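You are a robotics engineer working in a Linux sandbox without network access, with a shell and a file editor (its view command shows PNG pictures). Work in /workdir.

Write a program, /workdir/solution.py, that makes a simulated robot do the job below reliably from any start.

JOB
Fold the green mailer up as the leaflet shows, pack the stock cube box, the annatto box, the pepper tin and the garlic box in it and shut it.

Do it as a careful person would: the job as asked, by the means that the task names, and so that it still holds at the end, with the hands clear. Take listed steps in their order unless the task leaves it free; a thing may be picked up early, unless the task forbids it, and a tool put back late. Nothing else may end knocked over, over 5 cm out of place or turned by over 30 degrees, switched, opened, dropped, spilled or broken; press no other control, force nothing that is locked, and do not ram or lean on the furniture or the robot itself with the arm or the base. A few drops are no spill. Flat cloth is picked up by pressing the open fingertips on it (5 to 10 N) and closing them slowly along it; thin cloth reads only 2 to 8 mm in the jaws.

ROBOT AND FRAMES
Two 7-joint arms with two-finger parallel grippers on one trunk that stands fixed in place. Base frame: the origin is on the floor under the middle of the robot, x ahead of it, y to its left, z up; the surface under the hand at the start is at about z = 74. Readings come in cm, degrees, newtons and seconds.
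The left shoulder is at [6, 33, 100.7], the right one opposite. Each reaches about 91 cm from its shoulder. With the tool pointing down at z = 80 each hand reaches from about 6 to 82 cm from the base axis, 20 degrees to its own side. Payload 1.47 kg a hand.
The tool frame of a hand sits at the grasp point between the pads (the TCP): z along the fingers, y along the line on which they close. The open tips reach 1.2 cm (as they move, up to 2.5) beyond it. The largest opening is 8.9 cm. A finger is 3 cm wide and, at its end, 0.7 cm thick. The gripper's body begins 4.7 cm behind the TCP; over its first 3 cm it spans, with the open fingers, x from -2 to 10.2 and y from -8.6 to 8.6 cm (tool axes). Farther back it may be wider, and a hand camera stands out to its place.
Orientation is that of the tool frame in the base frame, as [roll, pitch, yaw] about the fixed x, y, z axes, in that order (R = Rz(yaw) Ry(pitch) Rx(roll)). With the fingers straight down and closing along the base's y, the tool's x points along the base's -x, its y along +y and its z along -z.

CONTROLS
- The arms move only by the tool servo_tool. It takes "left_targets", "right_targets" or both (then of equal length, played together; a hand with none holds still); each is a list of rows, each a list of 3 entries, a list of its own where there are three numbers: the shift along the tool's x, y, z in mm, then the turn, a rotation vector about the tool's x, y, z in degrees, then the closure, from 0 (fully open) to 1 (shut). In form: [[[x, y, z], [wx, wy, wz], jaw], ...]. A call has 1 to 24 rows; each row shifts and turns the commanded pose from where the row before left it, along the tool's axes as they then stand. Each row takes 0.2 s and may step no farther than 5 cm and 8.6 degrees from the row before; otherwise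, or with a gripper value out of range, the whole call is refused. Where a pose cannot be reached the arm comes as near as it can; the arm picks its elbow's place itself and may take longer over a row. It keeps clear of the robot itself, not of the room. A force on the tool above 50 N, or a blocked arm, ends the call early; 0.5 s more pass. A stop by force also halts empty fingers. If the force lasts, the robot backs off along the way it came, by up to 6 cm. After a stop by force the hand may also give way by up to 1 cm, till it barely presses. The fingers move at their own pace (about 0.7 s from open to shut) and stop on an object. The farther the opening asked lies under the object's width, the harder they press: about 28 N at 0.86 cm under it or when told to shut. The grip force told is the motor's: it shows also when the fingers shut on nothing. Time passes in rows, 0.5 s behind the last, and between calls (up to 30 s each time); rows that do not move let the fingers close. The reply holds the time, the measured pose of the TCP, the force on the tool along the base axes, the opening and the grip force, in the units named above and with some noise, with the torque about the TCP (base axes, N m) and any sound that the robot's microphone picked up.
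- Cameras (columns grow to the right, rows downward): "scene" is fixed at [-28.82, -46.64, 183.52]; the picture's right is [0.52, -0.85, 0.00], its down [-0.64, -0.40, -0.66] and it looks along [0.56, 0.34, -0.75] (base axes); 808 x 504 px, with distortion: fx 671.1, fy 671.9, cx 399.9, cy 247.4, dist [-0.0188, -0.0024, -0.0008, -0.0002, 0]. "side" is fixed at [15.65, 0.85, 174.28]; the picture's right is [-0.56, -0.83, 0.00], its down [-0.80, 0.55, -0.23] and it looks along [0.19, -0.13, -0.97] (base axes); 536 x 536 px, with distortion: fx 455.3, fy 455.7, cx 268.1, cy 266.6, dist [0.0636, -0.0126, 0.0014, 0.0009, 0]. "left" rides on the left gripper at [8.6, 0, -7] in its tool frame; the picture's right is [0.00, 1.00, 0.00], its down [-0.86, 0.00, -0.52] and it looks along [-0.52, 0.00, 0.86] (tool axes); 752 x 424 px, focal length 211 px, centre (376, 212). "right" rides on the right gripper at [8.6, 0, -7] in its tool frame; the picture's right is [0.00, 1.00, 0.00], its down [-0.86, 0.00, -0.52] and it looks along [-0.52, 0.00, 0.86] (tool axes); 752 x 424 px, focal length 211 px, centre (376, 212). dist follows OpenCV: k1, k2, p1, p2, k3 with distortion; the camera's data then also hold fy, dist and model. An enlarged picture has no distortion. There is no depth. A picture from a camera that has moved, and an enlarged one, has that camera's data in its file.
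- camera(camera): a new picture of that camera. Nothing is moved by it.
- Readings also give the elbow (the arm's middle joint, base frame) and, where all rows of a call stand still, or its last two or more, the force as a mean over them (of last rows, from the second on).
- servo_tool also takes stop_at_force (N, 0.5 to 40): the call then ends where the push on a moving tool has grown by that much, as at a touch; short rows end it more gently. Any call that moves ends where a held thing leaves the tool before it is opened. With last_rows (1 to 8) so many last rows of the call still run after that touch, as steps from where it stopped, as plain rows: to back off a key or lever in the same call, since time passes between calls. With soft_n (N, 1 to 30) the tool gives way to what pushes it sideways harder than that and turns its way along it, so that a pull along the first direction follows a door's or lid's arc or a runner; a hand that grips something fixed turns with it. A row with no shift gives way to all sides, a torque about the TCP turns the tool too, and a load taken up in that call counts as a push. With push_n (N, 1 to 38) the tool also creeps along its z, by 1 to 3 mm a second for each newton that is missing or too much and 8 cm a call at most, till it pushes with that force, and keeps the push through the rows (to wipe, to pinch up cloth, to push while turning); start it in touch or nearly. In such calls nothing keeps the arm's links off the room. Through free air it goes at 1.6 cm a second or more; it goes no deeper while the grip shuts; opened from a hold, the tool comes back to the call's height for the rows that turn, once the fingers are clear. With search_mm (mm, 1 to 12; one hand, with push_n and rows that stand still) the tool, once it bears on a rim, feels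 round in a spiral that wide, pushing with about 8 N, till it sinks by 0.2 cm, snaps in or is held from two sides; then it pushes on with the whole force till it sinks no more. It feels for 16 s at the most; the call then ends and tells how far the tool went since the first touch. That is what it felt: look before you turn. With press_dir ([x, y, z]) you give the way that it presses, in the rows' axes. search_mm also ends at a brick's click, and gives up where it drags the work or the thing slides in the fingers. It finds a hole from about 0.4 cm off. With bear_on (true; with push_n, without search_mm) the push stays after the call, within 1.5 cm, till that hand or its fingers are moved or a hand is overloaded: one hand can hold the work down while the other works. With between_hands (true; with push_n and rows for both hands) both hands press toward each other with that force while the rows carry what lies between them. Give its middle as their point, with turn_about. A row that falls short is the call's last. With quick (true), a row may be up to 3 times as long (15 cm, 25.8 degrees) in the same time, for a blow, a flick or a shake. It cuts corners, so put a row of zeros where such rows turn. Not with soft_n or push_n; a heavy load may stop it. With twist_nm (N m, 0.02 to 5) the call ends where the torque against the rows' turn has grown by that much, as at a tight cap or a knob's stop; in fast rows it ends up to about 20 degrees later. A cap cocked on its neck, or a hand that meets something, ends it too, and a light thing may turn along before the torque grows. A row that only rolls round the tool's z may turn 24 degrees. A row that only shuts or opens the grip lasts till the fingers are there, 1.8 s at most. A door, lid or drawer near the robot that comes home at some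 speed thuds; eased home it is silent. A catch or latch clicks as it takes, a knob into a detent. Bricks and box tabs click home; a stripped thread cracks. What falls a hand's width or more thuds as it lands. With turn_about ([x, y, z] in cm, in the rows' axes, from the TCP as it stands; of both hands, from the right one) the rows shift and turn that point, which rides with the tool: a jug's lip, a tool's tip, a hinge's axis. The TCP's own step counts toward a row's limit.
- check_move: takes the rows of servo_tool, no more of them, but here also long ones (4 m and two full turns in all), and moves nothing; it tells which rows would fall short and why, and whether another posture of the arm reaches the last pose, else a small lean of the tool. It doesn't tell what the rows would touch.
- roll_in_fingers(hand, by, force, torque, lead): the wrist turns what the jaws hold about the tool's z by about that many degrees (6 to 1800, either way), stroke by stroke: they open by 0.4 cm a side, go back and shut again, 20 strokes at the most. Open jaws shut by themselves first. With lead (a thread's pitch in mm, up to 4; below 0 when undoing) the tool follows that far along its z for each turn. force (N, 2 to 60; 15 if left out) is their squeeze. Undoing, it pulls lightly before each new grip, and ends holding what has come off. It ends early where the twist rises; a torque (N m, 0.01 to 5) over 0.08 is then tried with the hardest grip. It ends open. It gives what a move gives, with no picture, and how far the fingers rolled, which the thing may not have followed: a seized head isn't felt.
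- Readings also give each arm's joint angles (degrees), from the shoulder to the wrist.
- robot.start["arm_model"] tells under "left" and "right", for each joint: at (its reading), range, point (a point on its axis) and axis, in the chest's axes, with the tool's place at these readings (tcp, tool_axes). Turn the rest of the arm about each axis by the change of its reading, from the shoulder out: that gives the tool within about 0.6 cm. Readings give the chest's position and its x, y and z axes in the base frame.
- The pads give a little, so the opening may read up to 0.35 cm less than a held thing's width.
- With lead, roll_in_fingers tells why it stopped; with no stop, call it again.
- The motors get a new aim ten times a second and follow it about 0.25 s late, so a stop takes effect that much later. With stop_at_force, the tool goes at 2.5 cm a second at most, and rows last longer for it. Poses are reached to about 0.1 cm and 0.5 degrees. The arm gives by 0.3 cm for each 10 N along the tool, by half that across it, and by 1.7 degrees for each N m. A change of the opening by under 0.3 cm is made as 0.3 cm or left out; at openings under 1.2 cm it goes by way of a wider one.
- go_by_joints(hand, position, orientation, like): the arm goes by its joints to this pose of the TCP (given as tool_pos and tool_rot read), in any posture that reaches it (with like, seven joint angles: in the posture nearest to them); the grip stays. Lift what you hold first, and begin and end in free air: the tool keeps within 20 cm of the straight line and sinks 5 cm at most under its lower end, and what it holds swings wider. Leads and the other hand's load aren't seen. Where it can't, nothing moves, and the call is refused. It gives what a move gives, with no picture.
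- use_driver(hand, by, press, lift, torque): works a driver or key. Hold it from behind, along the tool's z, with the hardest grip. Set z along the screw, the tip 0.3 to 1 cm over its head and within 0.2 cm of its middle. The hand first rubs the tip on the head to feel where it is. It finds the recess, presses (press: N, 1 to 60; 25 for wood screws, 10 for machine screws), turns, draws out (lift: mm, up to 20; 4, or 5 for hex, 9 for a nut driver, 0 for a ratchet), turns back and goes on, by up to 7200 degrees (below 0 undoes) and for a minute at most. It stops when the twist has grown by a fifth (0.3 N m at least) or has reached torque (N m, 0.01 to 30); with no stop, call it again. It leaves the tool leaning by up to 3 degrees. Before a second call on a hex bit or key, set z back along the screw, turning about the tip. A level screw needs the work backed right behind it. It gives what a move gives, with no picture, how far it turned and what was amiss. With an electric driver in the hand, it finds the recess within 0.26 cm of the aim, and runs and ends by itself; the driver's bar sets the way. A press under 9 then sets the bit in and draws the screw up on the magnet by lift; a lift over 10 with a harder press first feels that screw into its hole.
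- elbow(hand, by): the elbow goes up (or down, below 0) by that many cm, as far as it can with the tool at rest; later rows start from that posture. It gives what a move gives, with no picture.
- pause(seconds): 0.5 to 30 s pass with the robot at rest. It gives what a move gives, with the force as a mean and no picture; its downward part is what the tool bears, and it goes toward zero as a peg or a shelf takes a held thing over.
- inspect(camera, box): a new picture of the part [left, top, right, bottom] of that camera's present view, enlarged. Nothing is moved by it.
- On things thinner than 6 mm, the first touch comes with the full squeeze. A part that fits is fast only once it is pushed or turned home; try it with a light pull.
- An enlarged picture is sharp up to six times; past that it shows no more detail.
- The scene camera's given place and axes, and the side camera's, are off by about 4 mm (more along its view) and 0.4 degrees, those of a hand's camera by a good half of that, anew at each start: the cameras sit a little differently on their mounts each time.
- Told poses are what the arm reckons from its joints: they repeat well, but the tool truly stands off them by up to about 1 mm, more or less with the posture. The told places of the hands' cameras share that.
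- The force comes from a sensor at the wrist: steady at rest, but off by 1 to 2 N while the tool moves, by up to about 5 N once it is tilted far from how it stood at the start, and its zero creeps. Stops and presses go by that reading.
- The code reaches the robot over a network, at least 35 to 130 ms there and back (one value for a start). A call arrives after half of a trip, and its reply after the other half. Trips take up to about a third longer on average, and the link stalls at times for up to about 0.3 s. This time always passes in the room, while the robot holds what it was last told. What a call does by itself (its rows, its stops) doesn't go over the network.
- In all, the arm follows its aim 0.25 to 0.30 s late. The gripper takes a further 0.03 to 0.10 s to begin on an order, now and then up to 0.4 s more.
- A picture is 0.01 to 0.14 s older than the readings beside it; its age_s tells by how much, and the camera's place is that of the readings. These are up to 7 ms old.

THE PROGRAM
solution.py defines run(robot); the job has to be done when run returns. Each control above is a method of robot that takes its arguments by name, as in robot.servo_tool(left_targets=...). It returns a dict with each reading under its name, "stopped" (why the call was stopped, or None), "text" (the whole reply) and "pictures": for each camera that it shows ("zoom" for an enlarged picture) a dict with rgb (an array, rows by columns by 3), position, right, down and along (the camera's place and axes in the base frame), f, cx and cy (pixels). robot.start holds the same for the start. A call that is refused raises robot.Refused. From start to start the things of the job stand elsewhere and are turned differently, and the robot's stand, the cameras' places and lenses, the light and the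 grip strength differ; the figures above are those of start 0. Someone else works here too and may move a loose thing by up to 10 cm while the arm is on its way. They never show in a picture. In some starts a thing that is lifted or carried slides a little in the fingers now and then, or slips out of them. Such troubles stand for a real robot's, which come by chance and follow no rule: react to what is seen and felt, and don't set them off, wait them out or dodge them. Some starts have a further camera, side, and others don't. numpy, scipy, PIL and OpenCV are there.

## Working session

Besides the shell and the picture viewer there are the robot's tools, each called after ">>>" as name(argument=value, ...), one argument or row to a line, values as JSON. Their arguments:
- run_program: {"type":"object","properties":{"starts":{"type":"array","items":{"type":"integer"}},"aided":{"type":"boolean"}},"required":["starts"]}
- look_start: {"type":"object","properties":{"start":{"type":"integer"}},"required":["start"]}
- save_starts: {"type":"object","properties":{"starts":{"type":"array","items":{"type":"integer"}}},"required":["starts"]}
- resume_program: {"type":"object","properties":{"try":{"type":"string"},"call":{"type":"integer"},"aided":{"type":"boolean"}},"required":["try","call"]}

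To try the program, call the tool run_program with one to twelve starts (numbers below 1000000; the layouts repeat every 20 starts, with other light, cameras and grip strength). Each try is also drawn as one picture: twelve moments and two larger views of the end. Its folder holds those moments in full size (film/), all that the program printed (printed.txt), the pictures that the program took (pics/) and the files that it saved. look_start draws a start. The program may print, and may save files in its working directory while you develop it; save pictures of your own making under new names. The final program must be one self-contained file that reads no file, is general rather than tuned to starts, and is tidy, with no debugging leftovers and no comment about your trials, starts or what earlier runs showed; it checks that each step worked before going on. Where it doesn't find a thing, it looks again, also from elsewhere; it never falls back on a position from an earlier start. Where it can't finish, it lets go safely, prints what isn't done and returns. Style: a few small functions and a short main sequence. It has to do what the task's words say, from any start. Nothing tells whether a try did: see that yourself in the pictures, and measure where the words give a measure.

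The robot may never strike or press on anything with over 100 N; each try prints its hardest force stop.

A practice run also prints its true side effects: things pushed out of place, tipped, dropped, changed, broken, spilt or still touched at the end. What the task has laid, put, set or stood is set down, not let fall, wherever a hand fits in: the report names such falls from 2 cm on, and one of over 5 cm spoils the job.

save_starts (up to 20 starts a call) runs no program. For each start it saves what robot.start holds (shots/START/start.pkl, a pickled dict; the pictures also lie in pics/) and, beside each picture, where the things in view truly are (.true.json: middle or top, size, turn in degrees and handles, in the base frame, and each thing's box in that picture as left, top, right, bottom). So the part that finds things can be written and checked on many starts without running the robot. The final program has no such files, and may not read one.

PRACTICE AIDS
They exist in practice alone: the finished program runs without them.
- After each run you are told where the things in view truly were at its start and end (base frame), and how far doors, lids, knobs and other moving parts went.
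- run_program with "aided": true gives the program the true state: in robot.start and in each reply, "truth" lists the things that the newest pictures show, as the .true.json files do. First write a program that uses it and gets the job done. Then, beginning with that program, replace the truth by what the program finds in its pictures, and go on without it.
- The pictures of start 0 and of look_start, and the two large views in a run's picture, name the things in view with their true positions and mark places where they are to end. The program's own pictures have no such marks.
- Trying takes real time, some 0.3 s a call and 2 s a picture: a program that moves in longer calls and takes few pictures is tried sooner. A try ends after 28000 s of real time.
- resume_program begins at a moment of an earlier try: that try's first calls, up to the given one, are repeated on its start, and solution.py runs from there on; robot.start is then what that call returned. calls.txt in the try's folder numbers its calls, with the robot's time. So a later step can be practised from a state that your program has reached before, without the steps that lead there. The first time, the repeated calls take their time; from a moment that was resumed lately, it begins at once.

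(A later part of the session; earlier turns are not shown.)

```bash
cd /workdir && cat my/p3_fold.py
```

```text
# -------------------- Holding and pushing card

BALL = np.array([0, 0, 2.07])  # the middle of the shut fingertips, in the tool's frame


def bulge(axes, way):
    """How far the shut fingertips stand out from their middle in a direction."""
    x, y, z = np.abs(axes.T @ way)
    return max(1.15 * x + 0.68 * y + 0.4 * np.hypot(x, z), 0.8 * x + 1.3 * y - 0.52 * z)


def behind_flap(box, crease, angle, length, depth, axes, gap=0):
    """The pose of shut fingers that hold a flap at an angle, reaching past its edge by a depth."""
    face = max(angle, heading([-axes[:, 2] @ crease.flat, -axes[:, 2] @ crease.fold]))
    way = crease.along(face + 90)
    middle = crease.at(angle, length, HALF) - depth * crease.along(face) - (bulge(axes, way) + gap) * way
    return box.pose(middle, axes, 0, BALL)


def press(arms, box, side, u, v, axes, width, force):
    """Holds the flat card down with the fingertips."""
    clear = 0.6
    arms.fly(side, box.pose([u, v, 2 * HALF + bulge(axes, UP) + clear], axes, width, tip(width) - 0.4 * UP))
    lean_on(arms, side, arms.aim[side][0] - clear * UP, force * UP)


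def lean_on(arms, side, touch, force):
    """Goes to where the hand touches, and on by as much as the arm gives under a force."""
    inward = turn(UP, heading(arms.shoulder[side] - touch)) @ U
    arms.sweep(side, [(touch, None, None), (touch + force[2] * (0.026 * inward - 0.04 * UP), None, None)], 0.4)
    arms.bear(side, force, 2)


def let_go(arms, side):
    """Eases a hand's push off and lifts it."""
    place = arms.pose(side)[0]
    arms.go(side, (place, None, None), (place + 2 * UP, None, None), step=1)


def release(arms):
    """Takes both hands off the mailer, as far as they can go."""
    for side in sorted(NAME, key=lambda s: s in arms.holds):
        if arms.aim[side][0][2] < ALOFT - 1:
            eased = *arms.pose(side), 3.4 if arms.holds.get(side) in GRIPS else arms.aim[side][2]
            with suppress(Failed):
                arms.go(side, (*eased[:2], None), eased, STAY, STAY, STAY, step=1)
                arms.go(side, drawn_back(eased, 6), step=1.5)
    arms.holds = {}


def hold(arms, box, side, way):
    """Has one hand hold the mailer in the given way, unless it does already."""
    for _ in range(4):
        if arms.holds.get(side) == way:
            return
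        if arms.holds:
            release(arms)
            look(arms, box)
        seen = box.place
        arms.holds[side] = way
        way(arms, box, side)
        look(arms, box)
        if np.linalg.norm(box.place - seen) > 1:
            release(arms)
            look(arms, box)
    raise Failed("the mailer does not stay in its place")


def peel(arms, box, side, crease, length, camera, force):
    """Lifts a flap that lies flat: a pad pushes on its edge and takes it along the arc by friction."""
    top, follow, width, axes = 40, 0.4, 8.5, turn(crease.axis, -3.8) @ tool(camera)
    pad = tip(width, np.sign(axes[:, 1] @ crease.flat))
    edge = crease.at(0, length) - HALF * UP
    arms.fly(side, box.pose(edge + 0.5 * crease.flat + UP, axes, width, pad), 14 * side * box.axes[:, 1])
    arms.shift(side, -1.05 * UP, rest=2, step=0.3)
    arms.bear(side, 4 * UP)
    note(arms, box, f'down {arms.aim[side][0][2]+(arms.aim[side][1]@pad)[2]-74:.2f}')#DEV
    down, inward = arms.aim[side], -box.axes @ crease.flat
    sunk = TABLE - (down[0] + down[1] @ pad)[2]
    if sunk > 0.27:  # the finger came down beyond the table's edge, and steps up over it
        for ahead, h in ((0, 0.25), (0.35, 0.25), (0.35, 0.02), (0.7, 0.02)):
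            arms.go(side, moved(down, ahead * inward + (sunk + h) * UP), STAY, step=0.3)
        down = moved(down, (sunk - 0.15) * UP)
    arms.go(side, moved(down, 0.7 * inward), moved(down, inward - 0.05 * UP), STAY, STAY, step=0.3)
    arms.bear(side, box.axes @ ((force + 1.5) * crease.flat + 4 * UP))
    pivot, axis = box.place + box.axes @ crease.point, box.axes @ crease.axis
    for _ in range(16):
        place, axes = arms.pose(side)
        spoke = place + axes @ pad - pivot
        angle = heading([spoke @ box.axes @ crease.flat, spoke[2] + HALF])
        out = box.axes @ crease.along(angle)
        excess = arms.excess(side, force * out) @ out
        note(arms, box, f'peel {angle:.0f} r{np.linalg.norm(spoke):.2f} ex{excess:.1f}')#DEV
        if angle > top - 3 or excess < -0.85 * force:
            break
        more = min(8, 3 + angle, top - angle)
        lag = arms.aim[side][0] - place + 0.055 * excess * out
        axes = turn(axis, follow * more) @ arms.aim[side][1]
        arms.go(side, (pivot + turn(axis, more) @ spoke - axes @ pad + lag, axes, None), STAY, STAY, step=0.4)
    if angle < top - 8:
        raise Failed("the edge slipped off the finger")
    arms.wait(5)
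    arms.shift(side, 4 * box.axes @ crease.along(angle / 2), step=0.6)


def lift(arms, box, side, crease, length, camera, force):
    """Stands a flat flap up against the pad of an open finger."""
    peel(arms, box, side, crease, length, camera, force)

    def push(angle, gap=0):
        done = np.clip((angle - 45) / 45, 0, 1)
        axes = turn(crease.axis, -12 * (1 - done)) @ tool(camera, 0, np.interp(angle, [15, 55], [0, -20]))
        width = 7 - 3 * done
        point = crease.at(angle, length - 0.2, HALF) + (1.6 + 1.2 * done) * axes[:, 2] + gap * crease.flat
        return box.pose(point, axes, width, tip(width, np.sign(axes[:, 1] @ crease.flat)))

    arms.go(side, push(25, 1.5), push(10, 0.8), step=1.5)
    arms.sweep(side, [push(a) for a in np.linspace(10, 88, 15)], 0.7)


# -------------------- Front and back walls, and their ears

FRONT = Crease([-5.4, -4.5, HALF], -U)
FLOOR = Crease([5.4, -4.5, HALF], -U)


def front_grip(box, tilt, wall=90, width=0, lean=-35):
    """The right hand's grip on the front wall, for a tilt of the floor and a slope of the wall."""
    point = FLOOR.at(tilt, 10.8) + 2.77 * FRONT.along(wall)
    return box.pose(point, turn(V, wall - 90) @ tool(90, 0, lean), width, tip())


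def hold_back(arms, box, side):
    """Holds the flat back wall down."""
    press(arms, box, side, 9.3, 0, tool(0, 22, 25), 0, 25)


def crease_walls(arms, box):
    """Swings the floor up from the back wall by the front wall, and lays it down with that wall upright."""
    hold(arms, box, LEFT, hold_back)
    box.hoped = {"back": 43, "front": 83}
    lift(arms, box, RIGHT, FLOOR, 16.57, 90, 7.5)
    arms.go(RIGHT, front_grip(box, 90, width=1.2), front_grip(box, 90), STAY, STAY)
    arms.holds[RIGHT] = take_front
    arms.wait(5)
    arms.sweep(RIGHT, [front_grip(box, a) for a in np.linspace(90, 45, 8)], 1)
    let_go(arms, LEFT)
    del arms.holds[LEFT]
    park(arms, LEFT, box.place)
    arms.sweep(RIGHT, [front_grip(box, a) for a in np.linspace(45, 0, 8)], 1)
    set_front(arms, box)


def set_front(arms, box):
    """Folds the front wall over as far as it goes, so that it springs back to about upright."""
    hold(arms, box, RIGHT, take_front)
    arc = [front_grip(box, 0, a) for a in np.linspace(90, 141, 8)]
    arms.sweep(RIGHT, arc, 0.6)
    arms.wait(12)
    note(arms, box, 'held')#DEV
    arms.go(RIGHT, *arc[::-1], front_grip(box, 0, 84))
    release(arms)


def hold_flap(arms, box, side):
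    """Holds the mailer down by the far end of its right side."""
    press(arms, box, side, 0, -18, turn(UP, 40) @ tool(90, 0, -15), 6, 24)


def set_back(arms, box):
    """Folds the back wall over by the lid, so that it springs back to about upright."""
    crease, axes = Crease([5.4, -3, HALF], U), tool(-90, 0, 20)
    hold(arms, box, RIGHT, hold_flap)
    box.hoped = {"back": 87, ("back ear", LEFT): -11, ("back ear", RIGHT): -11}
    first = box.state["back"] - 2
    arc = [behind_flap(box, crease, a, 21.35, 2.5, axes) for a in np.linspace(first, 130, 16)]
    arms.fly(LEFT, behind_flap(box, crease, first, 21.35, 2.5, axes, 1))
    arms.sweep(LEFT, arc, 1.5)
    stroke = [behind_flap(box, crease, angle, radius, 0, axes)
              for angle, radius in ((138, 16.5), (144, 14), (145, 11), (142, 7), (140, 4.8))]
    arms.sweep(LEFT, stroke, 1)
    arms.bear(LEFT, box.axes @ [6, 0, 14])
    note(arms, box, 'borne')#DEV
    arms.wait(12)
    note(arms, box, 'held')#DEV
    arms.go(LEFT, *(arc + stroke)[:3:-1], step=2)
    release(arms)


def hold_side(arms, box, side):
    """Holds the mailer down astride the crease of a side that lies flat."""
    press(arms, box, side, -1.5, 11 * side, tool(180), 6.5, 22)


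def poke_ear(box, side, wall, angle, gap=0):
    """The pose that holds an ear at an angle. The back ear is hooked by one finger, to keep clear of the wing."""
    back = wall == "back"
    axes, shift = folded(box.state)[wall]
    crease = Crease(axes @ [8.6 if back else -7.2, 9 * side, HALF] + shift, side * V, axes @ UP)
    lean = (np.interp(angle, [20, 70], [-9, -15]), np.interp(angle, [60, 120], [23, 12])) if back else (0, 12)
    axes, width = tool(90, lean[0], lean[1] * side), SPAN * back
    behind = HALF + bulge(axes, crease.along(angle + 90)) - 0.35 * back + gap
    middle = crease.at(angle, np.interp(angle, [10, 70, 150], [4.7, 4.2, 4.2]), behind)
    return box.pose(middle, axes, width, tip(width, 1) + [0, 0.35 * back, -0.4])


def fold_ear(arms, box, side, wall):
    """Pushes the ear of the front or back wall round, so that it springs back to about square."""
    hold(arms, box, -side, hold_side if side == RIGHT else take_ears)
    box.hoped = {(f"{wall} ear", side): 91}
    first = box.state[f"{wall} ear", side]
    arc = [poke_ear(box, side, wall, a) for a in np.linspace(first, 158, 16)]
    start = poke_ear(box, side, wall, first, 0.5)
    arms.fly(side, moved(start, 3 * side * box.axes[:, 1]))
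    arms.go(side, start, step=2)
    arms.sweep(side, arc, 1)
    arms.wait(8)
    arms.go(side, *arc[:9:-1], moved(arc[10], 4 * UP))


def take_front(arms, box, side, lean=-35):
    """Takes the standing front wall in the hand."""
    grip = front_grip(box, 0, box.state["front"], 4, lean)
    arms.fly(side, drawn_back(grip, 5))
    arms.go(side, grip, (None, None, 1.5), (None, None, 0), STAY, STAY, step=1)


def take_front_from_above(arms, box, side):
    take_front(arms, box, side, -10)


def nudge(arms, box, wall):
    """Pushes a wall that leans out upright."""
    hold(arms, box, RIGHT, hold_flap)
    box.hoped = {wall: 87}
    way, length = (U, 21.35) if wall == "back" else (-U, 5.77)
    crease, axes = Crease(5.4 * way + [0, 3, HALF], way), tool(-90, 0, 10)
    start = behind_flap(box, crease, box.state[wall], length, 2, axes, 1.2)
    arms.fly(LEFT, start)
    arms.sweep(LEFT, [behind_flap(box, crease, 98, length, 2, axes)], 1)
    arms.wait(4)
    arms.sweep(LEFT, [start], 0.7)


# -------------------- Side walls

def take_ears(arms, box, side):
    """Takes both ears of a side in the hand."""
    arms.fly(side, box.pose([0, 9 * side, 1], tool(180, -6), 3))
    arms.go(side, (None, None, 1.3), (None, None, 0), STAY, STAY)


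def tilted(box, pose, side, angle):
    """A pose turned about the crease opposite a side, so that this side rises."""
    pivot, spin = box.place + box.axes @ [0, -9.33 * side, 0], turn(box.axes[:, 0], angle * side)
    return pivot + spin @ (pose[0] - pivot), spin @ pose[1], pose[2]


def astride(box, side, v, h, width, lean=0):
    """The pose of a hand astride a side wall, by the place of its inner fingertip."""
    return box.pose([-1.2, v * side, h], tool(180, 0, lean * side), width, tip(width, -side))


def roll_side(arms, box, side):
    """Raises a side wall, and rolls its inner half over the ears."""
    crease = Crease([-1.2, 9.33 * side, HALF], side * V)

    def push(angle, gap=0):
        twist, lean = np.interp(angle, [40, 80], [90, 0]), np.interp(angle, [30, 60], [15, 4])
        return behind_flap(box, crease, angle, 12.2, 2.6, tool(180 + twist * side, 0, lean * side), gap)

    hold(arms, box, -side, take_ears if side == LEFT else take_side)
    level, arms.clicks = arms.aim[-side], 0
    arms.go(-side, tilted(box, level, side, 9.5), step=0.5)
    arms.fly(side, moved(push(24), 2.3 * side * box.axes[:, 1]))
    arms.go(side, push(24, 0.5), step=1)
    note(arms, box, 'behind')#DEV
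    arms.go(-side, level, STAY, step=0.25)
    note(arms, box, 'down')#DEV
    arms.sweep(side, [push(a) for a in range(25, 90, 5)], 1)
    roll = [astride(box, side, *figures) for figures in (
        (10.6, 10.2, 3), (8.25, 10.7, 5), (6, 10.4, 6), (4.6, 8.5, 6.3), (4.1, 6.4, 6.3), (4.45, 4.5, 5.3),
        (5.5, 2.85, 4.2, -3), (6.7, 1.9, 3.1, -5))]
    arms.sweep(side, roll, 0.5)
    for _ in range(4):
        squeeze_side(arms, box, side)
        press_side(arms, box, side)
        if arms.clicks:
            return box.settle({(panel, side): 90 for panel in ("outer", "top", "inner", "front ear", "back ear")})
    raise Stuck(f"the tabs of the {NAME[side]} wall do not click home")


def squeeze_side(arms, box, side):
    """Squeezes a rolled side wall flat, so that its tabs come over their slots."""
    if not arms.go(side, astride(box, side, 7, 1.7, 2.7, -5), step=0.5, stop_at_force=12):
        raise Stuck(f"the {NAME[side]} wall has sprung open")
    for h in (1.7, 1.3, 1):
        arms.go(side, astride(box, side, 7, h, 2.7, -5), astride(box, side, 8.4, h + 0.1, 1.3, -4),
                astride(box, side, 8.97, h + 0.1, 0), STAY, STAY, STAY, step=0.3)
        print('  w',arms.read(side, "gripper_width")); note(arms, box, 'shut')#DEV
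        if arms.read(side, "gripper_width") < 1.2:
            break
    arms.shift(side, -0.5 * UP, step=0.3)
    arms.wait(10)
    note(arms, box, 'dragged')#DEV
    arms.go(side, astride(box, side, 8.55, 1.6, 1.4, -2), STAY, STAY, astride(box, side, 8.7, 1.6, 1.4, -3),
            astride(box, side, 8.7, 1.1, 1.4, -3), STAY, STAY, step=0.3)  # the inner pad alone leads the tabs down
    note(arms, box, 'led')#DEV
    arms.go(side, astride(box, side, 7.7, 1.4, 2.6), STAY, STAY, step=0.3)
    note(arms, box, 'open')#DEV


def press_side(arms, box, side):
    """Presses on top of a rolled side wall, to click its tabs home."""
    clear = astride(box, side, 7.2, 7, 3)
    above, home = (box.pose([-0.3, 8.75 * side, h], tool(180, -6)) for h in (7, 5.3))
    arms.go(side, clear, step=2)
    arms.go(side, above, STAY, home, STAY, STAY, STAY, above, clear, step=0.6)


def take_side(arms, box, side):
    """Takes a rolled side wall in the hand, clear of the wing above it."""
    u, lean = (-2.6, -20) if box.state["wing", side] > 20 else (-1.2, 0)
    arms.fly(side, box.pose([u, 8.97 * side, 2.5], tool(180, lean), 3.4))
    arms.go(side, (None, None, 1.8), (None, None, 0), STAY, STAY)


# -------------------- Wings, lid and tuck

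def poke_wing(box, side, angle, gap=0):
    """The pose that holds a wing at an angle; the lid gives a little under the push."""
    lid = box.state["lid"] + np.interp(angle, [0, 30, 90, 150], [0, 11, 2, -12])
    axes, shift = folded({**box.state, "lid": lid})["lid"]
    crease = Crease(axes @ [17.2, 8.21 * side, HALF] + shift, side * V, axes @ UP)
    axes = tool(90, np.interp(angle, [50, 120], [0, -14]), 18 * side)
    behind = HALF + bulge(axes, crease.along(angle + 90)) + gap
    return box.pose(crease.at(angle, np.interp(angle, [10, 70], [4.5, 3.9]), behind), axes, 0, BALL)


def fold_wing(arms, box, side):
    """Pushes a wing of the lid round, so that it springs back to just past square."""
    hold(arms, box, -side, take_side)
    box.hoped = {("wing", side): 95}
    first = box.state["wing", side]
    arc = [poke_wing(box, side, a) for a in np.linspace(first, 160, 16)]
    arms.fly(side, poke_wing(box, side, first, 1))
    arms.sweep(side, arc, 1)
    arms.wait(8)
    arms.go(side, *arc[:8:-1], drawn_back(arc[9], 4))


LID = Crease([5.4, 0, 5.96], UP, -U)


def push_lid(box, angle, gap=0):
    axes = tool(90, np.interp(angle, [30, 60], [-33, -8]))
    return behind_flap(box, LID, angle, 15.5, np.interp(angle, [0, 80], [1, 6]), axes, gap)


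def lower_lid(arms, box):
    """Folds the lid over, so that it springs back to half shut."""
    box.hoped = {"lid": 49}
    arms.fly(RIGHT, push_lid(box, box.state["lid"], 1))
    arms.sweep(RIGHT, [push_lid(box, a) for a in np.linspace(box.state["lid"], 84, 12)], 0.7)
    arms.wait(8)
    arms.go(RIGHT, push_lid(box, 60), push_lid(box, 45, 2), step=1.5)


def hold_hinge(arms, box, side):
    """Holds the box down with the left fingertips on the hinge of the lid."""
    touch = box.pose([5.5, 1.5, 6.08], tool(0, 33), 6.5, tip(6.5) - 0.2 * U)
    arms.fly(side, moved(touch, UP))
    lean_on(arms, side, touch[0], box.axes @ [5, 0, 16])
    note(arms, box, 'backed')#DEV


def tuck_crease(lid):
    return Crease(LID.at(lid, 10.45), LID.along(lid), LID.along(lid + 90))


def crease_tuck(arms, box):
    """Bends the tuck down over the front wall, then folds it under by its edge while the lid rises."""
    def flank(point):
        return box.pose(point - 1.5 * V, tool(180, 5, -6), 0, tip() - [1.55, 0, 0])

    def by_edge(*angles):
        return [flank(tuck_crease(lid).at(tuck, 5.09) + [0.15, 0, -1.2]) for lid, tuck in angles]

    hold(arms, box, LEFT, hold_hinge)
    box.hoped = {"lid": 57, "tuck": 58}
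    arc = [flank(LID.at(a, 15.5) + [2, 0, HALF]) for a in np.linspace(box.state["lid"], 88, 6)]
    arms.fly(RIGHT, moved(arc[0], box.axes @ [-3, -6, 2]), -6 * box.axes[:, 1])
    arms.go(RIGHT, moved(arc[0], 2 * UP))
    arms.go(RIGHT, *arc, flank([-8.55, 0, 5.5]), step=0.5)
    for u in (-8.55, -8.8, -9.05):
        arms.go(RIGHT, flank([u, 0, 1.9]), STAY, STAY, step=0.5)
        note(arms, box, u)#DEV
        if arms.excess(RIGHT, 0)[2] < 4:  # the fingertips are past the edge
            break
    arms.sweep(RIGHT, by_edge((76, 60), (68, 75), (60, 94)), 0.5)
    arms.wait(8)
    arms.sweep(RIGHT, by_edge((58, 75), (57, 58), (57, 42)), 0.5)
    arms.go(RIGHT, flank([-9.5, 0, 10]), flank([-10.5, 0, 12]), flank([-10.5, -10, 14]), step=1.5)


def tuck_in(arms, box):
    """Leads the tuck in behind the front wall with a fingertip, and presses the lid down."""
    def on_tuck(lid, tuck, radius=4, gap=0):
        return box.pose(tuck_crease(lid).at(tuck, radius, HALF + 0.4 + gap), tool(180, -10), 0, BALL - [1.15, 0, 0])

    hold(arms, box, LEFT, hold_hinge)
    box.hoped = {"lid": 89, "tuck": 91}
    lid, tuck = box.state["lid"], box.state["tuck"]
    arms.fly(RIGHT, moved(on_tuck(lid, tuck, 4.2, 4), -10 * box.axes[:, 1]))
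    arms.go(RIGHT, on_tuck(lid, tuck, 4.2, 2))
    for figures in ((lid, tuck, 4.2), (61, 68, 3.6), (58, 84, 3), (56, 96, 2.7), (57, 112, 2.9, -0.15),
                    (68, 106, 3.3, -0.15), (68, 105, 3.6, 1.5)):
        arms.go(RIGHT, on_tuck(*figures), STAY, STAY, step=0.4)
    onto_lid = [box.pose([u, 0, h], tool(180, -5)) for u, h in ((-8, 12), (-3.3, 11), (-3.8, 8), (-4, 5.95))]
    arms.sweep(RIGHT, onto_lid, 0.5)
    arms.wait(12)
    note(arms, box, 'held')#DEV
    release(arms)


GRIPS = take_front, take_front_from_above, take_ears, take_side
```

```bash
cd /workdir && cat my/p5_main.py my/p9_dev.py; cat my/mk.sh my/final.sh my/from.sh my/brief.sh
```

```text
# -------------------- The job

def title(step):
    return step.__name__.replace("_", " ")


def attempt(arms, box, step, *details):
    """Does a step and looks at what came of it."""
    print('STEP',arms.robot.n,step.__name__,*[getattr(d,'name',d) for d in details if isinstance(d,(Item,int,str))][-2:])#DEV
    try:
        step(arms, box, *details)
        return look(arms, box)
    except Failed as why:
        print("Trying again:", why)
        release(arms)
        return look(arms, box)


def until(arms, box, least, step, *details):
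    """Does a step, again if need be, until the pictures show the panels at least at the given angles."""
    tries = 0
    while any(box.state[panel] < angle for panel, angle in least.items()):
        if (tries := tries + 1) > 4:
            raise Stuck(f"the step '{title(step)}' did not work")
        attempt(arms, box, step, *details)


def fold_walls(arms, box, board, items):
    until(arms, box, {"front": 60, "back": 25}, crease_walls)
    until(arms, box, {"front": 78}, set_front)
    until(arms, box, {"back": 80}, set_back)


def fold_ears(arms, box, board, items):
    attempt(arms, box, shift_mailer, [board], take_front_from_above, 22, 11)
    for wall in ("front", "back"):
        until(arms, box, {(f"{wall} ear", RIGHT): 80}, fold_ear, RIGHT, wall)
    until(arms, box, {"back": 84}, nudge, "back")
    until(arms, box, {"front": 80}, nudge, "front")
    for wall in ("front", "back"):
        until(arms, box, {(f"{wall} ear", LEFT): 80}, fold_ear, LEFT, wall)


def fold_sides(arms, box, board, items):
    for side in (LEFT, RIGHT):
        until(arms, box, {("inner", side): 90}, roll_side, side)
    box.settle({"front": 90, "back": 90})
    for side in (RIGHT, LEFT):
        until(arms, box, {("wing", side): 87}, fold_wing, side)
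    release(arms)
    look(arms, box)


def is_packed(arms, box, item, views):
    """Whether a thing that left the hand in or near the mailer is seen to lie in it."""
    away = np.linalg.norm(item.place - box.place)
    if away < 18 and not item.locate(box, views, item.place, 3 + away):
        seek(arms, box, item)
    return (np.abs((item.place - box.place) @ box.axes) < [5.4, 8.5, 1]).all()


def pack(arms, box, board, items):
    """Stacks the things two by two in the mailer, with new tries for one that was moved or has slipped."""
    for item, v in zip(items, (3, -3, -3, 3)):
        if np.linalg.norm(item.place-box.place)<7: continue#DEV
        if not any(is_packed(arms, box, item, attempt(arms, box, put_in, board, item, v)) for _ in range(6)):
            raise Stuck(f"the {item.name} is not in the mailer")


def shut_lid(arms, box, board, items):
    until(arms, box, {"lid": 40}, lower_lid)
    until(arms, box, {"tuck": 42}, crease_tuck)
    until(arms, box, {"lid": 84}, tuck_in)


def run(robot):
    arms, box = Arms(robot), Mailer()
    stages = [fold_walls, fold_ears, fold_sides, pack, shut_lid]
    try:
        find_mailer(arms, box)
        board, items = find_items(arms, box)
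        while stages:
            stages[0](arms, box, board, items)
            del stages[0]
        print("The mailer is folded, packed and shut.")
    except (Failed, Stuck) as why:
        print(f"Stopped: {why}. Not done: {', '.join(map(title, stages))}.")
        release(arms)
        for side in NAME:
            with suppress(Failed):
                arms.rise(side)
import builtins, pickle
def main(arms, box):
    find_mailer(arms, box)
    board, items = find_items(arms, box)
    stages = [fold_walls, fold_ears, fold_sides, pack, shut_lid]
    if RESUME: stages=stages[3 if box.state['wing',LEFT]>80 and not arms.holds.get(RIGHT)==take_side else 2 if box.state['back ear',LEFT]>80 else 1 if box.state['front ear',RIGHT]>50 else 0:]#DEV
    for stage in stages:
        stage(arms, box, board, items)
np.set_printoptions(precision=1, suppress=True, linewidth=200)
def print(*a):
    with open('log.txt','a') as f: builtins.print(*a,file=f)
def truth(r):
    T={t['name'].replace('green mailer ',''):t for t in r.get('truth',[])}; m=T.get('green mailer')
    for wall,e,kids in(('front wall',-1,('left front ear','right front ear')),('back wall',1,('lid','left back ear','right back ear'))):
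        for k in kids:
            if m and not m['tilt'] and wall not in T and k in T and T[k]['pivot'][2]>75:
                p=turn(UP,m['yaw']+90).T@(np.array(T[k]['pivot'])-m['centre']); a=np.array(T[k]['axis'])@turn(UP,m['yaw']+90)
                T[wall]={'now':heading([p[0]*e-5.4,p[2]]) if k=='lid' else heading(np.sign(a[2])*a[[0,2]]*[e,1])}
    return T
KEY={'front wall':'front','back wall':'back','lid':'lid','tuck flap':'tuck'}
for s_ in NAME: KEY.update({f'{NAME[s_]} {a}':(b,s_) for a,b in{'front ear':'front ear','back ear':'back ear','outer wall':'outer','wall top':'top','inner wall':'inner','lid wing':'wing'}.items()})
def abbr(k): return k if isinstance(k,str) else NAME[k[1]][0].upper()+''.join(w[0] for w in k[0].split())
def true_state(r):
    T=truth(r); s={KEY[n]:t['now'] for n,t in T.items() if 'now' in t}
    if 'green mailer' in T: m=T['green mailer']; s.update(x=m['centre'][0],y=m['centre'][1],heading=wrap(m['yaw']+90))
    return s
def note(arms,box,tag):
    T=truth(arms.reply); m=T.get('green mailer'); o=[' ',tag]
    now={abbr(KEY[n]):t['now'] for n,t in T.items() if 'now' in t}; old=note.__dict__
    o+=[f'{k}={a:.0f}' for k,a in now.items() if abs(a-old.get(k,0))>1.5]; old.update({k:a for k,a in now.items() if abs(a-old.get(k,0))>1.5})
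    o+=[f'F{NAME[s][0]}{(box.axes.T@arms.excess(s,0)).round().astype(int)}' for s in NAME if np.linalg.norm(arms.excess(s,0))>1.9]
    if m and (np.abs(m['centre']-box.place).max()>.25 or m['tilt']): o+=['M',box.axes.T@(m['centre']-box.place),'%.0f'%wrap(m['yaw']+90-heading(box.axes[:,0])),m['tilt'] or '']
    print(*o)
def sweep(s,side,path,step,seen=Arms.sweep): seen(s,side,path,step); note(s,BOX,'sw')
Arms.sweep=sweep; BOX=None
class Spy:
    def __init__(s,r): s.r=r; s.start=r.start; s.n=0; s.Refused=r.Refused; s.true={}; s.things={}; s.take(r.start)
    def take(s,r):
        new=true_state(r)
        if 'x' in new and 'x' in s.true and np.hypot(new['x']-s.true['x'],new['y']-s.true['y'])>1.5 and s.arms.holds.get(RIGHT) not in(take_front,take_front_from_above,take_side) and s.arms.holds.get(LEFT)!=hold_back: print('  MOVED',s.n,'mailer',[s.true[k] for k in PLACE],[new[k] for k in PLACE])
        s.true.update(new)
        for n,t in truth(r).items():
            if ('box' in n or 'tin' in n or 'board' in n):
                if n in s.things and not s.arms.load and np.linalg.norm(np.subtract(t['centre'],s.things[n]['centre'])[:2])>.8: print('  MOVED',s.n,n,s.things[n]['centre'],t['centre'])
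                s.things[n]=t
    watch=True
    def __getattr__(s,k):
        def f(**kw):
            r=getattr(s.r,k)(**kw); s.n+=1; s.take(r)
            if 'time' in r:
                with open('joints.txt','a') as g: builtins.print(s.n,k[0],*[np.round(r[f'{h}_joint angles']).astype(int) for h in('left','right')],file=g)
            if r.get('stopped') and 'as was asked' not in r['stopped']: print('  STOP',s.n,r['stopped'][:75])
            for l in r.get('text','').split('\n'):
                if 'heard' in l.lower(): print('  HEARD',s.n,repr(l[:160]))
            return r
        return f
seen_measure=measure; seen_find=find_mailer; seen_snap=snap; LOOKS=[]; SHOTS=[]
def snap(arms,camera):
    v=seen_snap(arms,camera); SHOTS.append((camera,v.picture)); return v
def record(box,before,tag):
    T=SPY.true; keys=[k for k in PANELS if k in box.loose or before and k in before['hoped']]
    pickle.dump((tag,SHOTS,before,dict(T),SPY.things),open(f'look{SPY.n:04d}.pkl','wb')); SHOTS.clear()
    if CHEAT: box.state.update({k:T[k] for k in [*PLACE,*keys] if k in T})
    print(tag,SPY.n,box.place[:2],'%.0f'%box.state['heading'],*[f'{abbr(k)}={box.state[k]:.0f}' for k in keys],*[f'!{abbr(k)}{box.state[k]-T[k]:+.1f}' for k in [*PLACE,*keys] if k in T and abs(box.state[k]-T[k])>{'x':.24,'y':.24,'heading':1.2,'back':2.5,'lid':3}.get(k,4)])
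    A=SPY.arms; pickle.dump((box.__dict__,{k:v for k,v in A.__dict__.items() if k not in('robot','holds','load')},{s:w.__name__ for s,w in A.holds.items()},SPY.true,SPY.things,SPY.n),open(f'box{SPY.n:04d}.pkl','wb'))
def measure(box,views):
    before=pickle.loads(pickle.dumps(box.__dict__))
    if CHEAT: box.hoped={}
    else: seen_measure(box,views)
    record(box,before,'LOOK')
def find_mailer(arms,box):
    if RESUME: return
    seen_find(arms,box); print('mounts',*['%.2f'%v for k,v in box.state.items() if k[0] in('left','right')]); record(box,None,'FIND')
ITEMS=('stock cube box','garlic box','annatto box','pepper tin')
seen_items=find_items
def find_items(arms,box):
    if RESUME:
        its=[Item.__new__(Item) for d in box.items]
        for i,d in zip(its,box.items): i.__dict__=d
        return its[0],its[1:]
    b,its=seen_items(arms,box); box.items=[i.__dict__ for i in [b]+its]; record(box,None,'ITEMS'); return b,its
def spot_note(it,score):
    T=SPY.things.get(it.name)
    if T and it.place is not None:
        e=(it.place-T['centre'])@turn(UP,it.heading); a=wrap(it.heading-T['yaw'],90)
        if score<.5 or it.place@V<SPY.true['y']-12 and (abs(e[:2]*[.5,1]).max()>.6 or abs(a)>6): print('  spot',it.name[:7],'%.2f'%score,e[:2],'%.0f'%a)
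seen_shift=shift_mailer
def shift_mailer(arms,box,board,way,*a):
    if not (RESUME and (box.state['lid']>30 or way!=take_side and box.state['front ear',RIGHT]>50)): seen_shift(arms,box,board,way,*a)
def run(robot):
    import traceback; global SPY,BOX
    SPY=Spy(robot); box=Mailer()
    if RESUME:
        arms=Arms.__new__(Arms); box.__dict__,arms.__dict__,h,SPY.true,SPY.things,SPY.n=pickle.load(open(RESUME,'rb')); arms.robot=SPY; arms.load=None; arms.holds={s:globals()[w] for s,w in h.items()}
    else: arms=Arms(SPY)
    SPY.arms=arms; BOX=box
    try: main(arms,box); print('DONE')
    except Exception: print(''.join(l for l in traceback.format_exc().splitlines(True) if '^^' not in l and 'File' not in l)[-400:],[arms.read(s,'joint angles').round() for s in NAME]); note(arms,box,'fail')
CHEAT=False
RESUME=None
cd /workdir/my; cat p1_rig.py p15_card.py p2_see.py p3_fold.py p4_pack.py ${1:-p5_main.py} p9_dev.py > ../solution.py; cd ..; python -c "import solution"
cd /workdir/my; cat p1_rig.py p15_card.py p2_see.py p3_fold.py p4_pack.py p5_main.py | grep -v '#DEV' | sed -e :a -e '/^\n*$/{$d;N;ba' -e '}' > ../solution.py; cd ..; python -c "import solution"; python -m pyflakes solution.py 2>/dev/null; awk 'length>120{print FILENAME": "FNR" long"}' solution.py; wc -l solution.py; md5sum solution.py
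# usage: from.sh <run folder name> <call>
cd /workdir; sh my/mk.sh; python - "$1" "$2" <<'P'
import sys,base64
d=open(f'/workdir/runs/{sys.argv[1]}/box{int(sys.argv[2]):04d}.pkl','rb').read()
s=open('/workdir/solution.py').read().replace("pickle.load(open(RESUME,'rb'))","pickle.loads(RESUME)").replace('RESUME=None',f'RESUME={d!r}')
open('/workdir/solution.py','w').write(s)
P
# brief.sh nruns : steps, vision errors and troubles only
cd /workdir; for d in $(ls -dtr runs/*|tail -${1:-1}); do echo "== $d"; python - $d <<'P'
import sys,re
o=[]
for l in open(sys.argv[1]+'/log.txt'):
    l=l.rstrip()
    if l.startswith('STEP'): o.append('|'+l[5:].replace('fold_','').replace(' -1','R').replace(' 1 ','L'))
    elif re.match('LOOK|FIND|ITEMS',l):
        if '!' in l: o.append('<'+l.split()[1]+' '+' '.join(w[1:] for w in l.split() if w[0]=='!')+'>')
    elif 'held thing' in l and 'Trying' in l: o.append('SLIP')
    elif 'held thing' in l: o.append('*')
    elif 'HEARD' in l: o.append(l.split('heard:')[-1].strip("' "))
    elif re.match(r'  (STOP|MOVED|SHORT|spot|w )|[^ ]',l) and not re.match('mounts|SPOT|Traceback',l) and 'as was asked' not in l and 'grown' not in l: o.append('\n'*(len(l)>40)+l.strip()[:150])
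print(' '.join(o))
P
done; date
```

View /workdir/runs/069_start107/film.png

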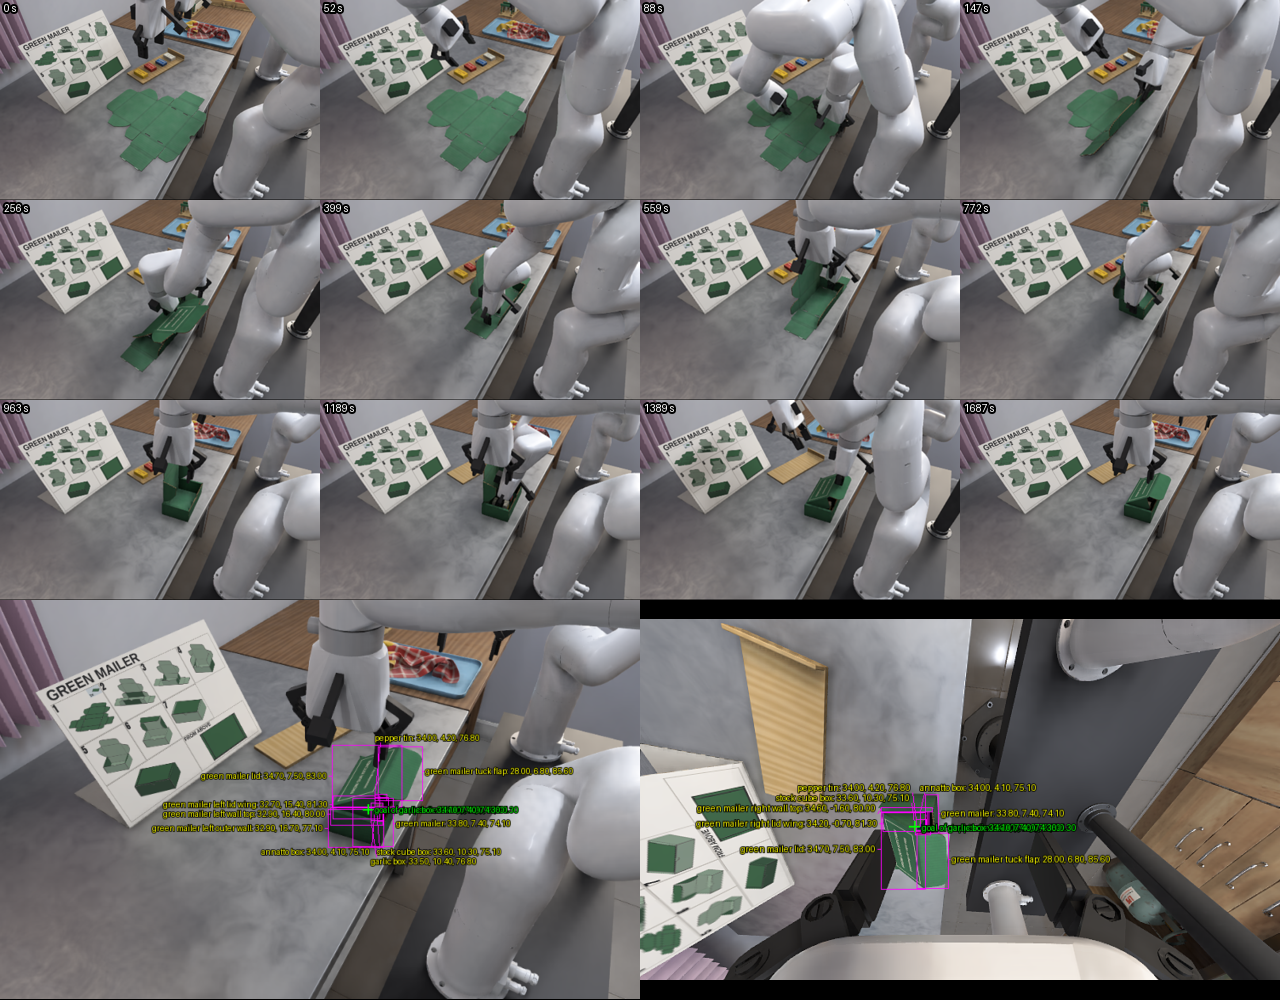

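```bash
cd /workdir && cat my/p1_rig.py my/p15_card.py
```

```text
"""Fold the green mailer, pack the four seasonings in it and shut it.

Lengths are in cm, angles in degrees, forces in newtons. The mailer's frame lies on the table under the
middle of its floor: u points to the lid, v to the left, h up.
"""
import re
from contextlib import suppress

import cv2
import numpy as np
from scipy.spatial.distance import cdist
from scipy.spatial.transform import Rotation

U, V, UP = np.eye(3)
LEFT, RIGHT = 1, -1
NAME = {LEFT: "left", RIGHT: "right"}
STAY = (None, None, None)
HALF = 0.15  # half of the card's thickness
SPAN = 8.88  # the largest opening of the jaws
TABLE = 74
ALOFT = TABLE + 29  # the hands clear the standing lid at this height


class Failed(Exception):
    """A step did not work, but may be tried again."""


class Stuck(Exception):
    """The job cannot go on."""


# -------------------- Poses and moves

def turn(axis, angle):
    return Rotation.from_rotvec(np.asarray(axis) * angle, degrees=True).as_matrix()


def wrap(angle, period=360):
    return (angle + period / 2) % period - period / 2


def heading(vector):
    return np.degrees(np.arctan2(vector[1], vector[0]))


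def tool(camera, lean_u=0, lean_v=0):
    """Axes of a tool that points down, by the heading of its camera and the lean of its top."""
    return turn(U, -lean_v) @ turn(V, lean_u) @ turn(UP, camera) @ np.diag([1.0, -1, -1])


def tip(width=0, finger=0):
    """The end of the fingers in the tool's frame: their middle, or the pad of finger +1 or -1."""
    reach = np.interp(width, [0, 1.3, 2.7, 4.4, 5.8, 7.1, 8, SPAN], [2.47, 2.54, 2.53, 2.38, 2.16, 1.85, 1.57, 1.22])
    return np.array([0, finger * width / 2, reach])


def moved(pose, by):
    return pose[0] + by, *pose[1:]


def drawn_back(pose, by):
    return moved(pose, -by * pose[1][:, 2])


def aloft(pose):
    return moved(pose, max(ALOFT - pose[0][2], 0) * UP)


def between(start, end, step):
    """Poses (position, axes, opening) that lead from one pose to another, a row apart."""
    spin = Rotation.from_matrix(start[1].T @ end[1]).as_rotvec(degrees=True)
    rows = int(max(np.linalg.norm(end[0] - start[0]) / step, np.linalg.norm(spin) / 8)) + 1
    return [(start[0] + (end[0] - start[0]) * t, start[1] @ turn(spin, t), start[2] + (end[2] - start[2]) * t)
            for t in np.linspace(0, 1, rows + 1)[1:]]


class Arms:
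    """Moves the hands through poses in the base frame, and keeps track of what they were last told."""

    def __init__(self, robot):
        self.robot, self.reply, self.clicks = robot, robot.start, 0
        chest = np.array(robot.start["chest position"])
        self.shoulder = {s: chest + robot.start["arm_model"][NAME[s]]["point"][0] for s in NAME}
        self.aim = {s: (*self.pose(s), float(self.read(s, "gripper_width"))) for s in NAME}
        self.zero = {s: np.zeros(3) for s in NAME}
        self.holds = {}  # the way in which a hand holds something
        self.load = None  # the thing that the right hand carries

    def call(self, control, **details):
        try:
            self.reply = {**self.reply, **getattr(self.robot, control)(**details)}
        except self.robot.Refused as why:
            raise Failed(why) from why
        self.clicks += self.reply["text"].count("click")
        return self.reply

    def read(self, side, what):
        return np.array(self.reply[f"{NAME[side]}_{what}"])

    def pose(self, side):
        axes = Rotation.from_euler("xyz", self.read(side, "tool_rot"), degrees=True).as_matrix()
        return self.read(side, "tool_pos"), axes

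    def sync(self):
        self.aim = {s: (*self.pose(s), self.aim[s][2]) for s in NAME}

    def rows(self, side, poses):
        return [[(a[1].T @ (b[0] - a[0]) * 10).tolist(),
                 Rotation.from_matrix(a[1].T @ b[1]).as_rotvec(degrees=True).tolist(),
                 float(np.clip(1 - b[2] / SPAN, 0, 1))] for a, b in zip([self.aim[side]] + poses, poses)]

    def play(self, paths, step=4.5, **options):
        """Runs each hand through its poses; None keeps a part of a pose. False if a touch ended the move."""
        poses = {}
        for side, path in paths.items():
            poses[side], last = [], self.aim[side]
            for pose in path:
                pose = tuple(old if new is None else new for old, new in zip(last, pose))
                poses[side] += between(last, pose, step)
                last = pose
        count = max(map(len, poses.values()))
        poses = {s: p + p[-1:] * (count - len(p)) for s, p in poses.items()}
        for first in range(0, count, 24):
            part = {s: p[first:first + 24] for s, p in poses.items()}
            self.call("servo_tool", **{f"{NAME[s]}_targets": self.rows(s, part[s]) for s in part}, **options)
            self.aim.update({s: p[-1] for s, p in part.items()})
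            stopped = self.reply["stopped"]
            if stopped:
                wanted = self.aim
                self.sync()
                if "held thing" in stopped and not self.load:
                    done = first + int((re.findall(r"row (\d+)", stopped) or [1])[0]) - 1
                    return self.play({s: poses[s][done:] if s in poses else [wanted[s]] for s in NAME}, **options)
                if "as was asked" in stopped:
                    return False
                raise Failed(stopped)
            for side in part:
                if f"{NAME[side]} hand out of reach" in self.reply["text"]:
                    self.catch_up(side)
        return True

    def catch_up(self, side):
        """Brings a hand that fell short on its way to where it should have ended, if need be with another elbow."""
        goal = self.aim[side]
        for by in (0, -3, 6):
            print('  SHORT',by,re.search(r".*out of reach.*", self.reply["text"])[0][55:200],self.read(side,'joint angles').round())#DEV
            if by:
                self.call("elbow", hand=NAME[side], by=by)
            self.aim[side] = (*self.pose(side), goal[2])
            rows = self.rows(side, between(self.aim[side], goal, 1))
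            self.call("servo_tool", **{f"{NAME[side]}_targets": rows[:24]})
            if "out of reach" not in self.reply["text"] and len(rows) <= 24:
                self.aim[side] = goal
                return
        self.aim[side] = (*self.pose(side), goal[2])
        if np.linalg.norm(goal[0] - self.aim[side][0]) > 0.6:
            raise Failed(f"the {NAME[side]} hand cannot reach")

    def go(self, side, *path, **options):
        return self.play({side: path}, **options)

    def sweep(self, side, path, step):
        self.go(side, *path, STAY, STAY, step=step)

    def shift(self, side, by, rest=0, **options):
        return self.go(side, moved(self.aim[side], by), *[STAY] * rest, **options)

    def rise(self, side):
        now = self.aim[side]
        if now[0][2] < ALOFT - 1:
            self.go(side, moved(now, min(7, ALOFT - now[0][2]) * UP), self.handy(side, aloft(now)))

    def fly(self, side, goal, aside=0):
        """Goes over everything to a pose, and down to it with care; the first part of the way down may lie aside."""
        self.swing(side, aloft(moved(goal, aside)))
        above = moved(goal, min(7, self.aim[side][0][2] - goal[0][2]) * UP)
        self.go(side, (None, None, goal[2]), moved(above, aside), above)
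        if not self.go(side, goal, step=0.5, stop_at_force=7):
            raise Failed("the hand met something on its way down")
        self.go(side, STAY, STAY)
        self.zero[side] = self.read(side, "contact_force")

    def excess(self, side, force):
        """By how much the force on the hand, since its last flight, is over the one given."""
        return self.read(side, "contact_force") - self.zero[side] - force

    def bear(self, side, force, tries=4):
        """Moves a hand that touches something until it feels the given force."""
        for _ in range(tries):
            excess = self.excess(side, force)
            if np.linalg.norm(excess) < 0.14 * np.linalg.norm(force):
                break
            self.shift(side, excess * [0.045, 0.045, 0.035], rest=2, step=0.3)

    def wait(self, seconds):
        self.call("pause", seconds=seconds)

    def wrist(self, side, pose):
        """The level way from the shoulder to the wrist."""
        return (pose[0] - 24 * pose[1][:, 2] - self.shoulder[side]) * [1, 1, 0]

    def handy(self, side, pose):
        """The pose moved to a distance from the shoulder at which the arm is neither cramped nor stretched."""
        way = self.wrist(side, pose)
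        return moved(pose, way * (np.clip(1, *np.divide([26, 62], np.linalg.norm(way))) - 1))

    def swing(self, side, goal):
        """Goes by the joints to a pose, or as near as is handy. This leaves the elbow up and the wrist unwound."""
        self.rise(side)
        goal = self.handy(side, goal)
        bearing = heading(self.wrist(side, goal))
        twist = wrap(side * (heading(goal[1][:, 0]) - bearing))
        like = [-side * bearing, -10, 0, 120, 0, 70, -170 if side == LEFT and twist > 158 else twist]
        for higher in (6, 6, 0):
            try:
                self.call("go_by_joints", hand=NAME[side], position=goal[0].tolist(), like=[float(q) for q in like],
                          orientation=Rotation.from_matrix(goal[1]).as_euler("xyz", degrees=True).tolist())
                break
            except Failed:
                if not higher:
                    raise
                self.shift(side, higher * UP)
        self.aim[side] = (*goal[:2], self.aim[side][2])
        if self.reply["stopped"]:
            self.sync()
            raise Failed(self.reply["stopped"])


# -------------------- The mailer's shape

class Crease:
    """A crease in the mailer's frame: a point on it, the way its flap runs when flat, and the way it folds."""

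    def __init__(self, point, flat, fold=UP):
        self.point, self.flat, self.fold = np.array(point, float), flat, fold
        self.axis = np.cross(flat, fold)

    def along(self, angle):
        return turn(self.axis, angle) @ self.flat

    def at(self, angle, radius, behind=0):
        return self.point + radius * self.along(angle) - behind * self.along(angle + 90)


def die_cut():
    """The flat blank: each panel's parent, crease and outline."""
    def panel(parent, way, outline, mirror=None):
        outline = np.array(outline, float)
        if mirror:
            outline = np.r_[outline, outline[::-1] * mirror]
        outline = np.c_[outline, np.full(len(outline), HALF)]
        return parent, Crease(outline[0], way), outline

    panels = {
        "floor": panel(None, U, [(-5.4, 9.33), (5.4, 9.33)], (1, -1)),
        "front": panel("floor", -U, [(-5.4, 9), (-11.17, 9), (-11.17, 1.05), (-10.4, 0.72), (-10.12, 0.1)], (1, -1)),
        "back": panel("floor", U, [(5.4, 9), (11.21, 9)], (1, -1)),
        "lid": panel("back", U, [(11.21, 8.21), (21.66, 8.21)], (1, -1)),
        "tuck": panel("lid", U, [(21.66, 7.7), (24.45, 7.7), (25.6, 7.4), (26.45, 6.55), (26.75, 5.4)], (1, -1))}
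    for side in NAME:
        def beside(parent, outline, mirror=None, end=1):
            return panel(parent, side * V, np.array(outline) * [end, side], mirror)

        for wall, end in (("front", -1), ("back", 1)):
            panels[f"{wall} ear", side] = beside(wall, [(5.7, 9), (5.7, 13.6), (6.05, 13.95), (9.4, 13.95),
                                                        (10.8, 11.5), (10.95, 9)], end=end)
        panels["outer", side] = beside("floor", [(5.52, 9.33), (5.52, 15.12)], (-1, 1))
        panels["top", side] = beside(("outer", side), [(5.13, 15.12), (5.13, 15.83)], (-1, 1))
        panels["inner", side] = beside(("top", side), [(5.1, 15.83), (4.8, 21.37)], (-1, 1))
        panels["wing", side] = beside("lid", [(11.45, 8.21), (12.1, 9.9), (13.8, 11.8), (15.85, 13.05),
                                              (19.2, 13.05), (20.9, 8.21)])
    return panels


PANELS = die_cut()


def folded(angles):
    """The rotation and shift that take each panel from the flat blank to its place."""
    frames = {None: (np.eye(3), np.zeros(3))}
    for name, (parent, crease, _) in PANELS.items():
        spin, (axes, shift) = turn(crease.axis, angles.get(name, 0)), frames[parent]
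        frames[name] = axes @ spin, shift + axes @ (crease.point - spin @ crease.point)
    return frames
```

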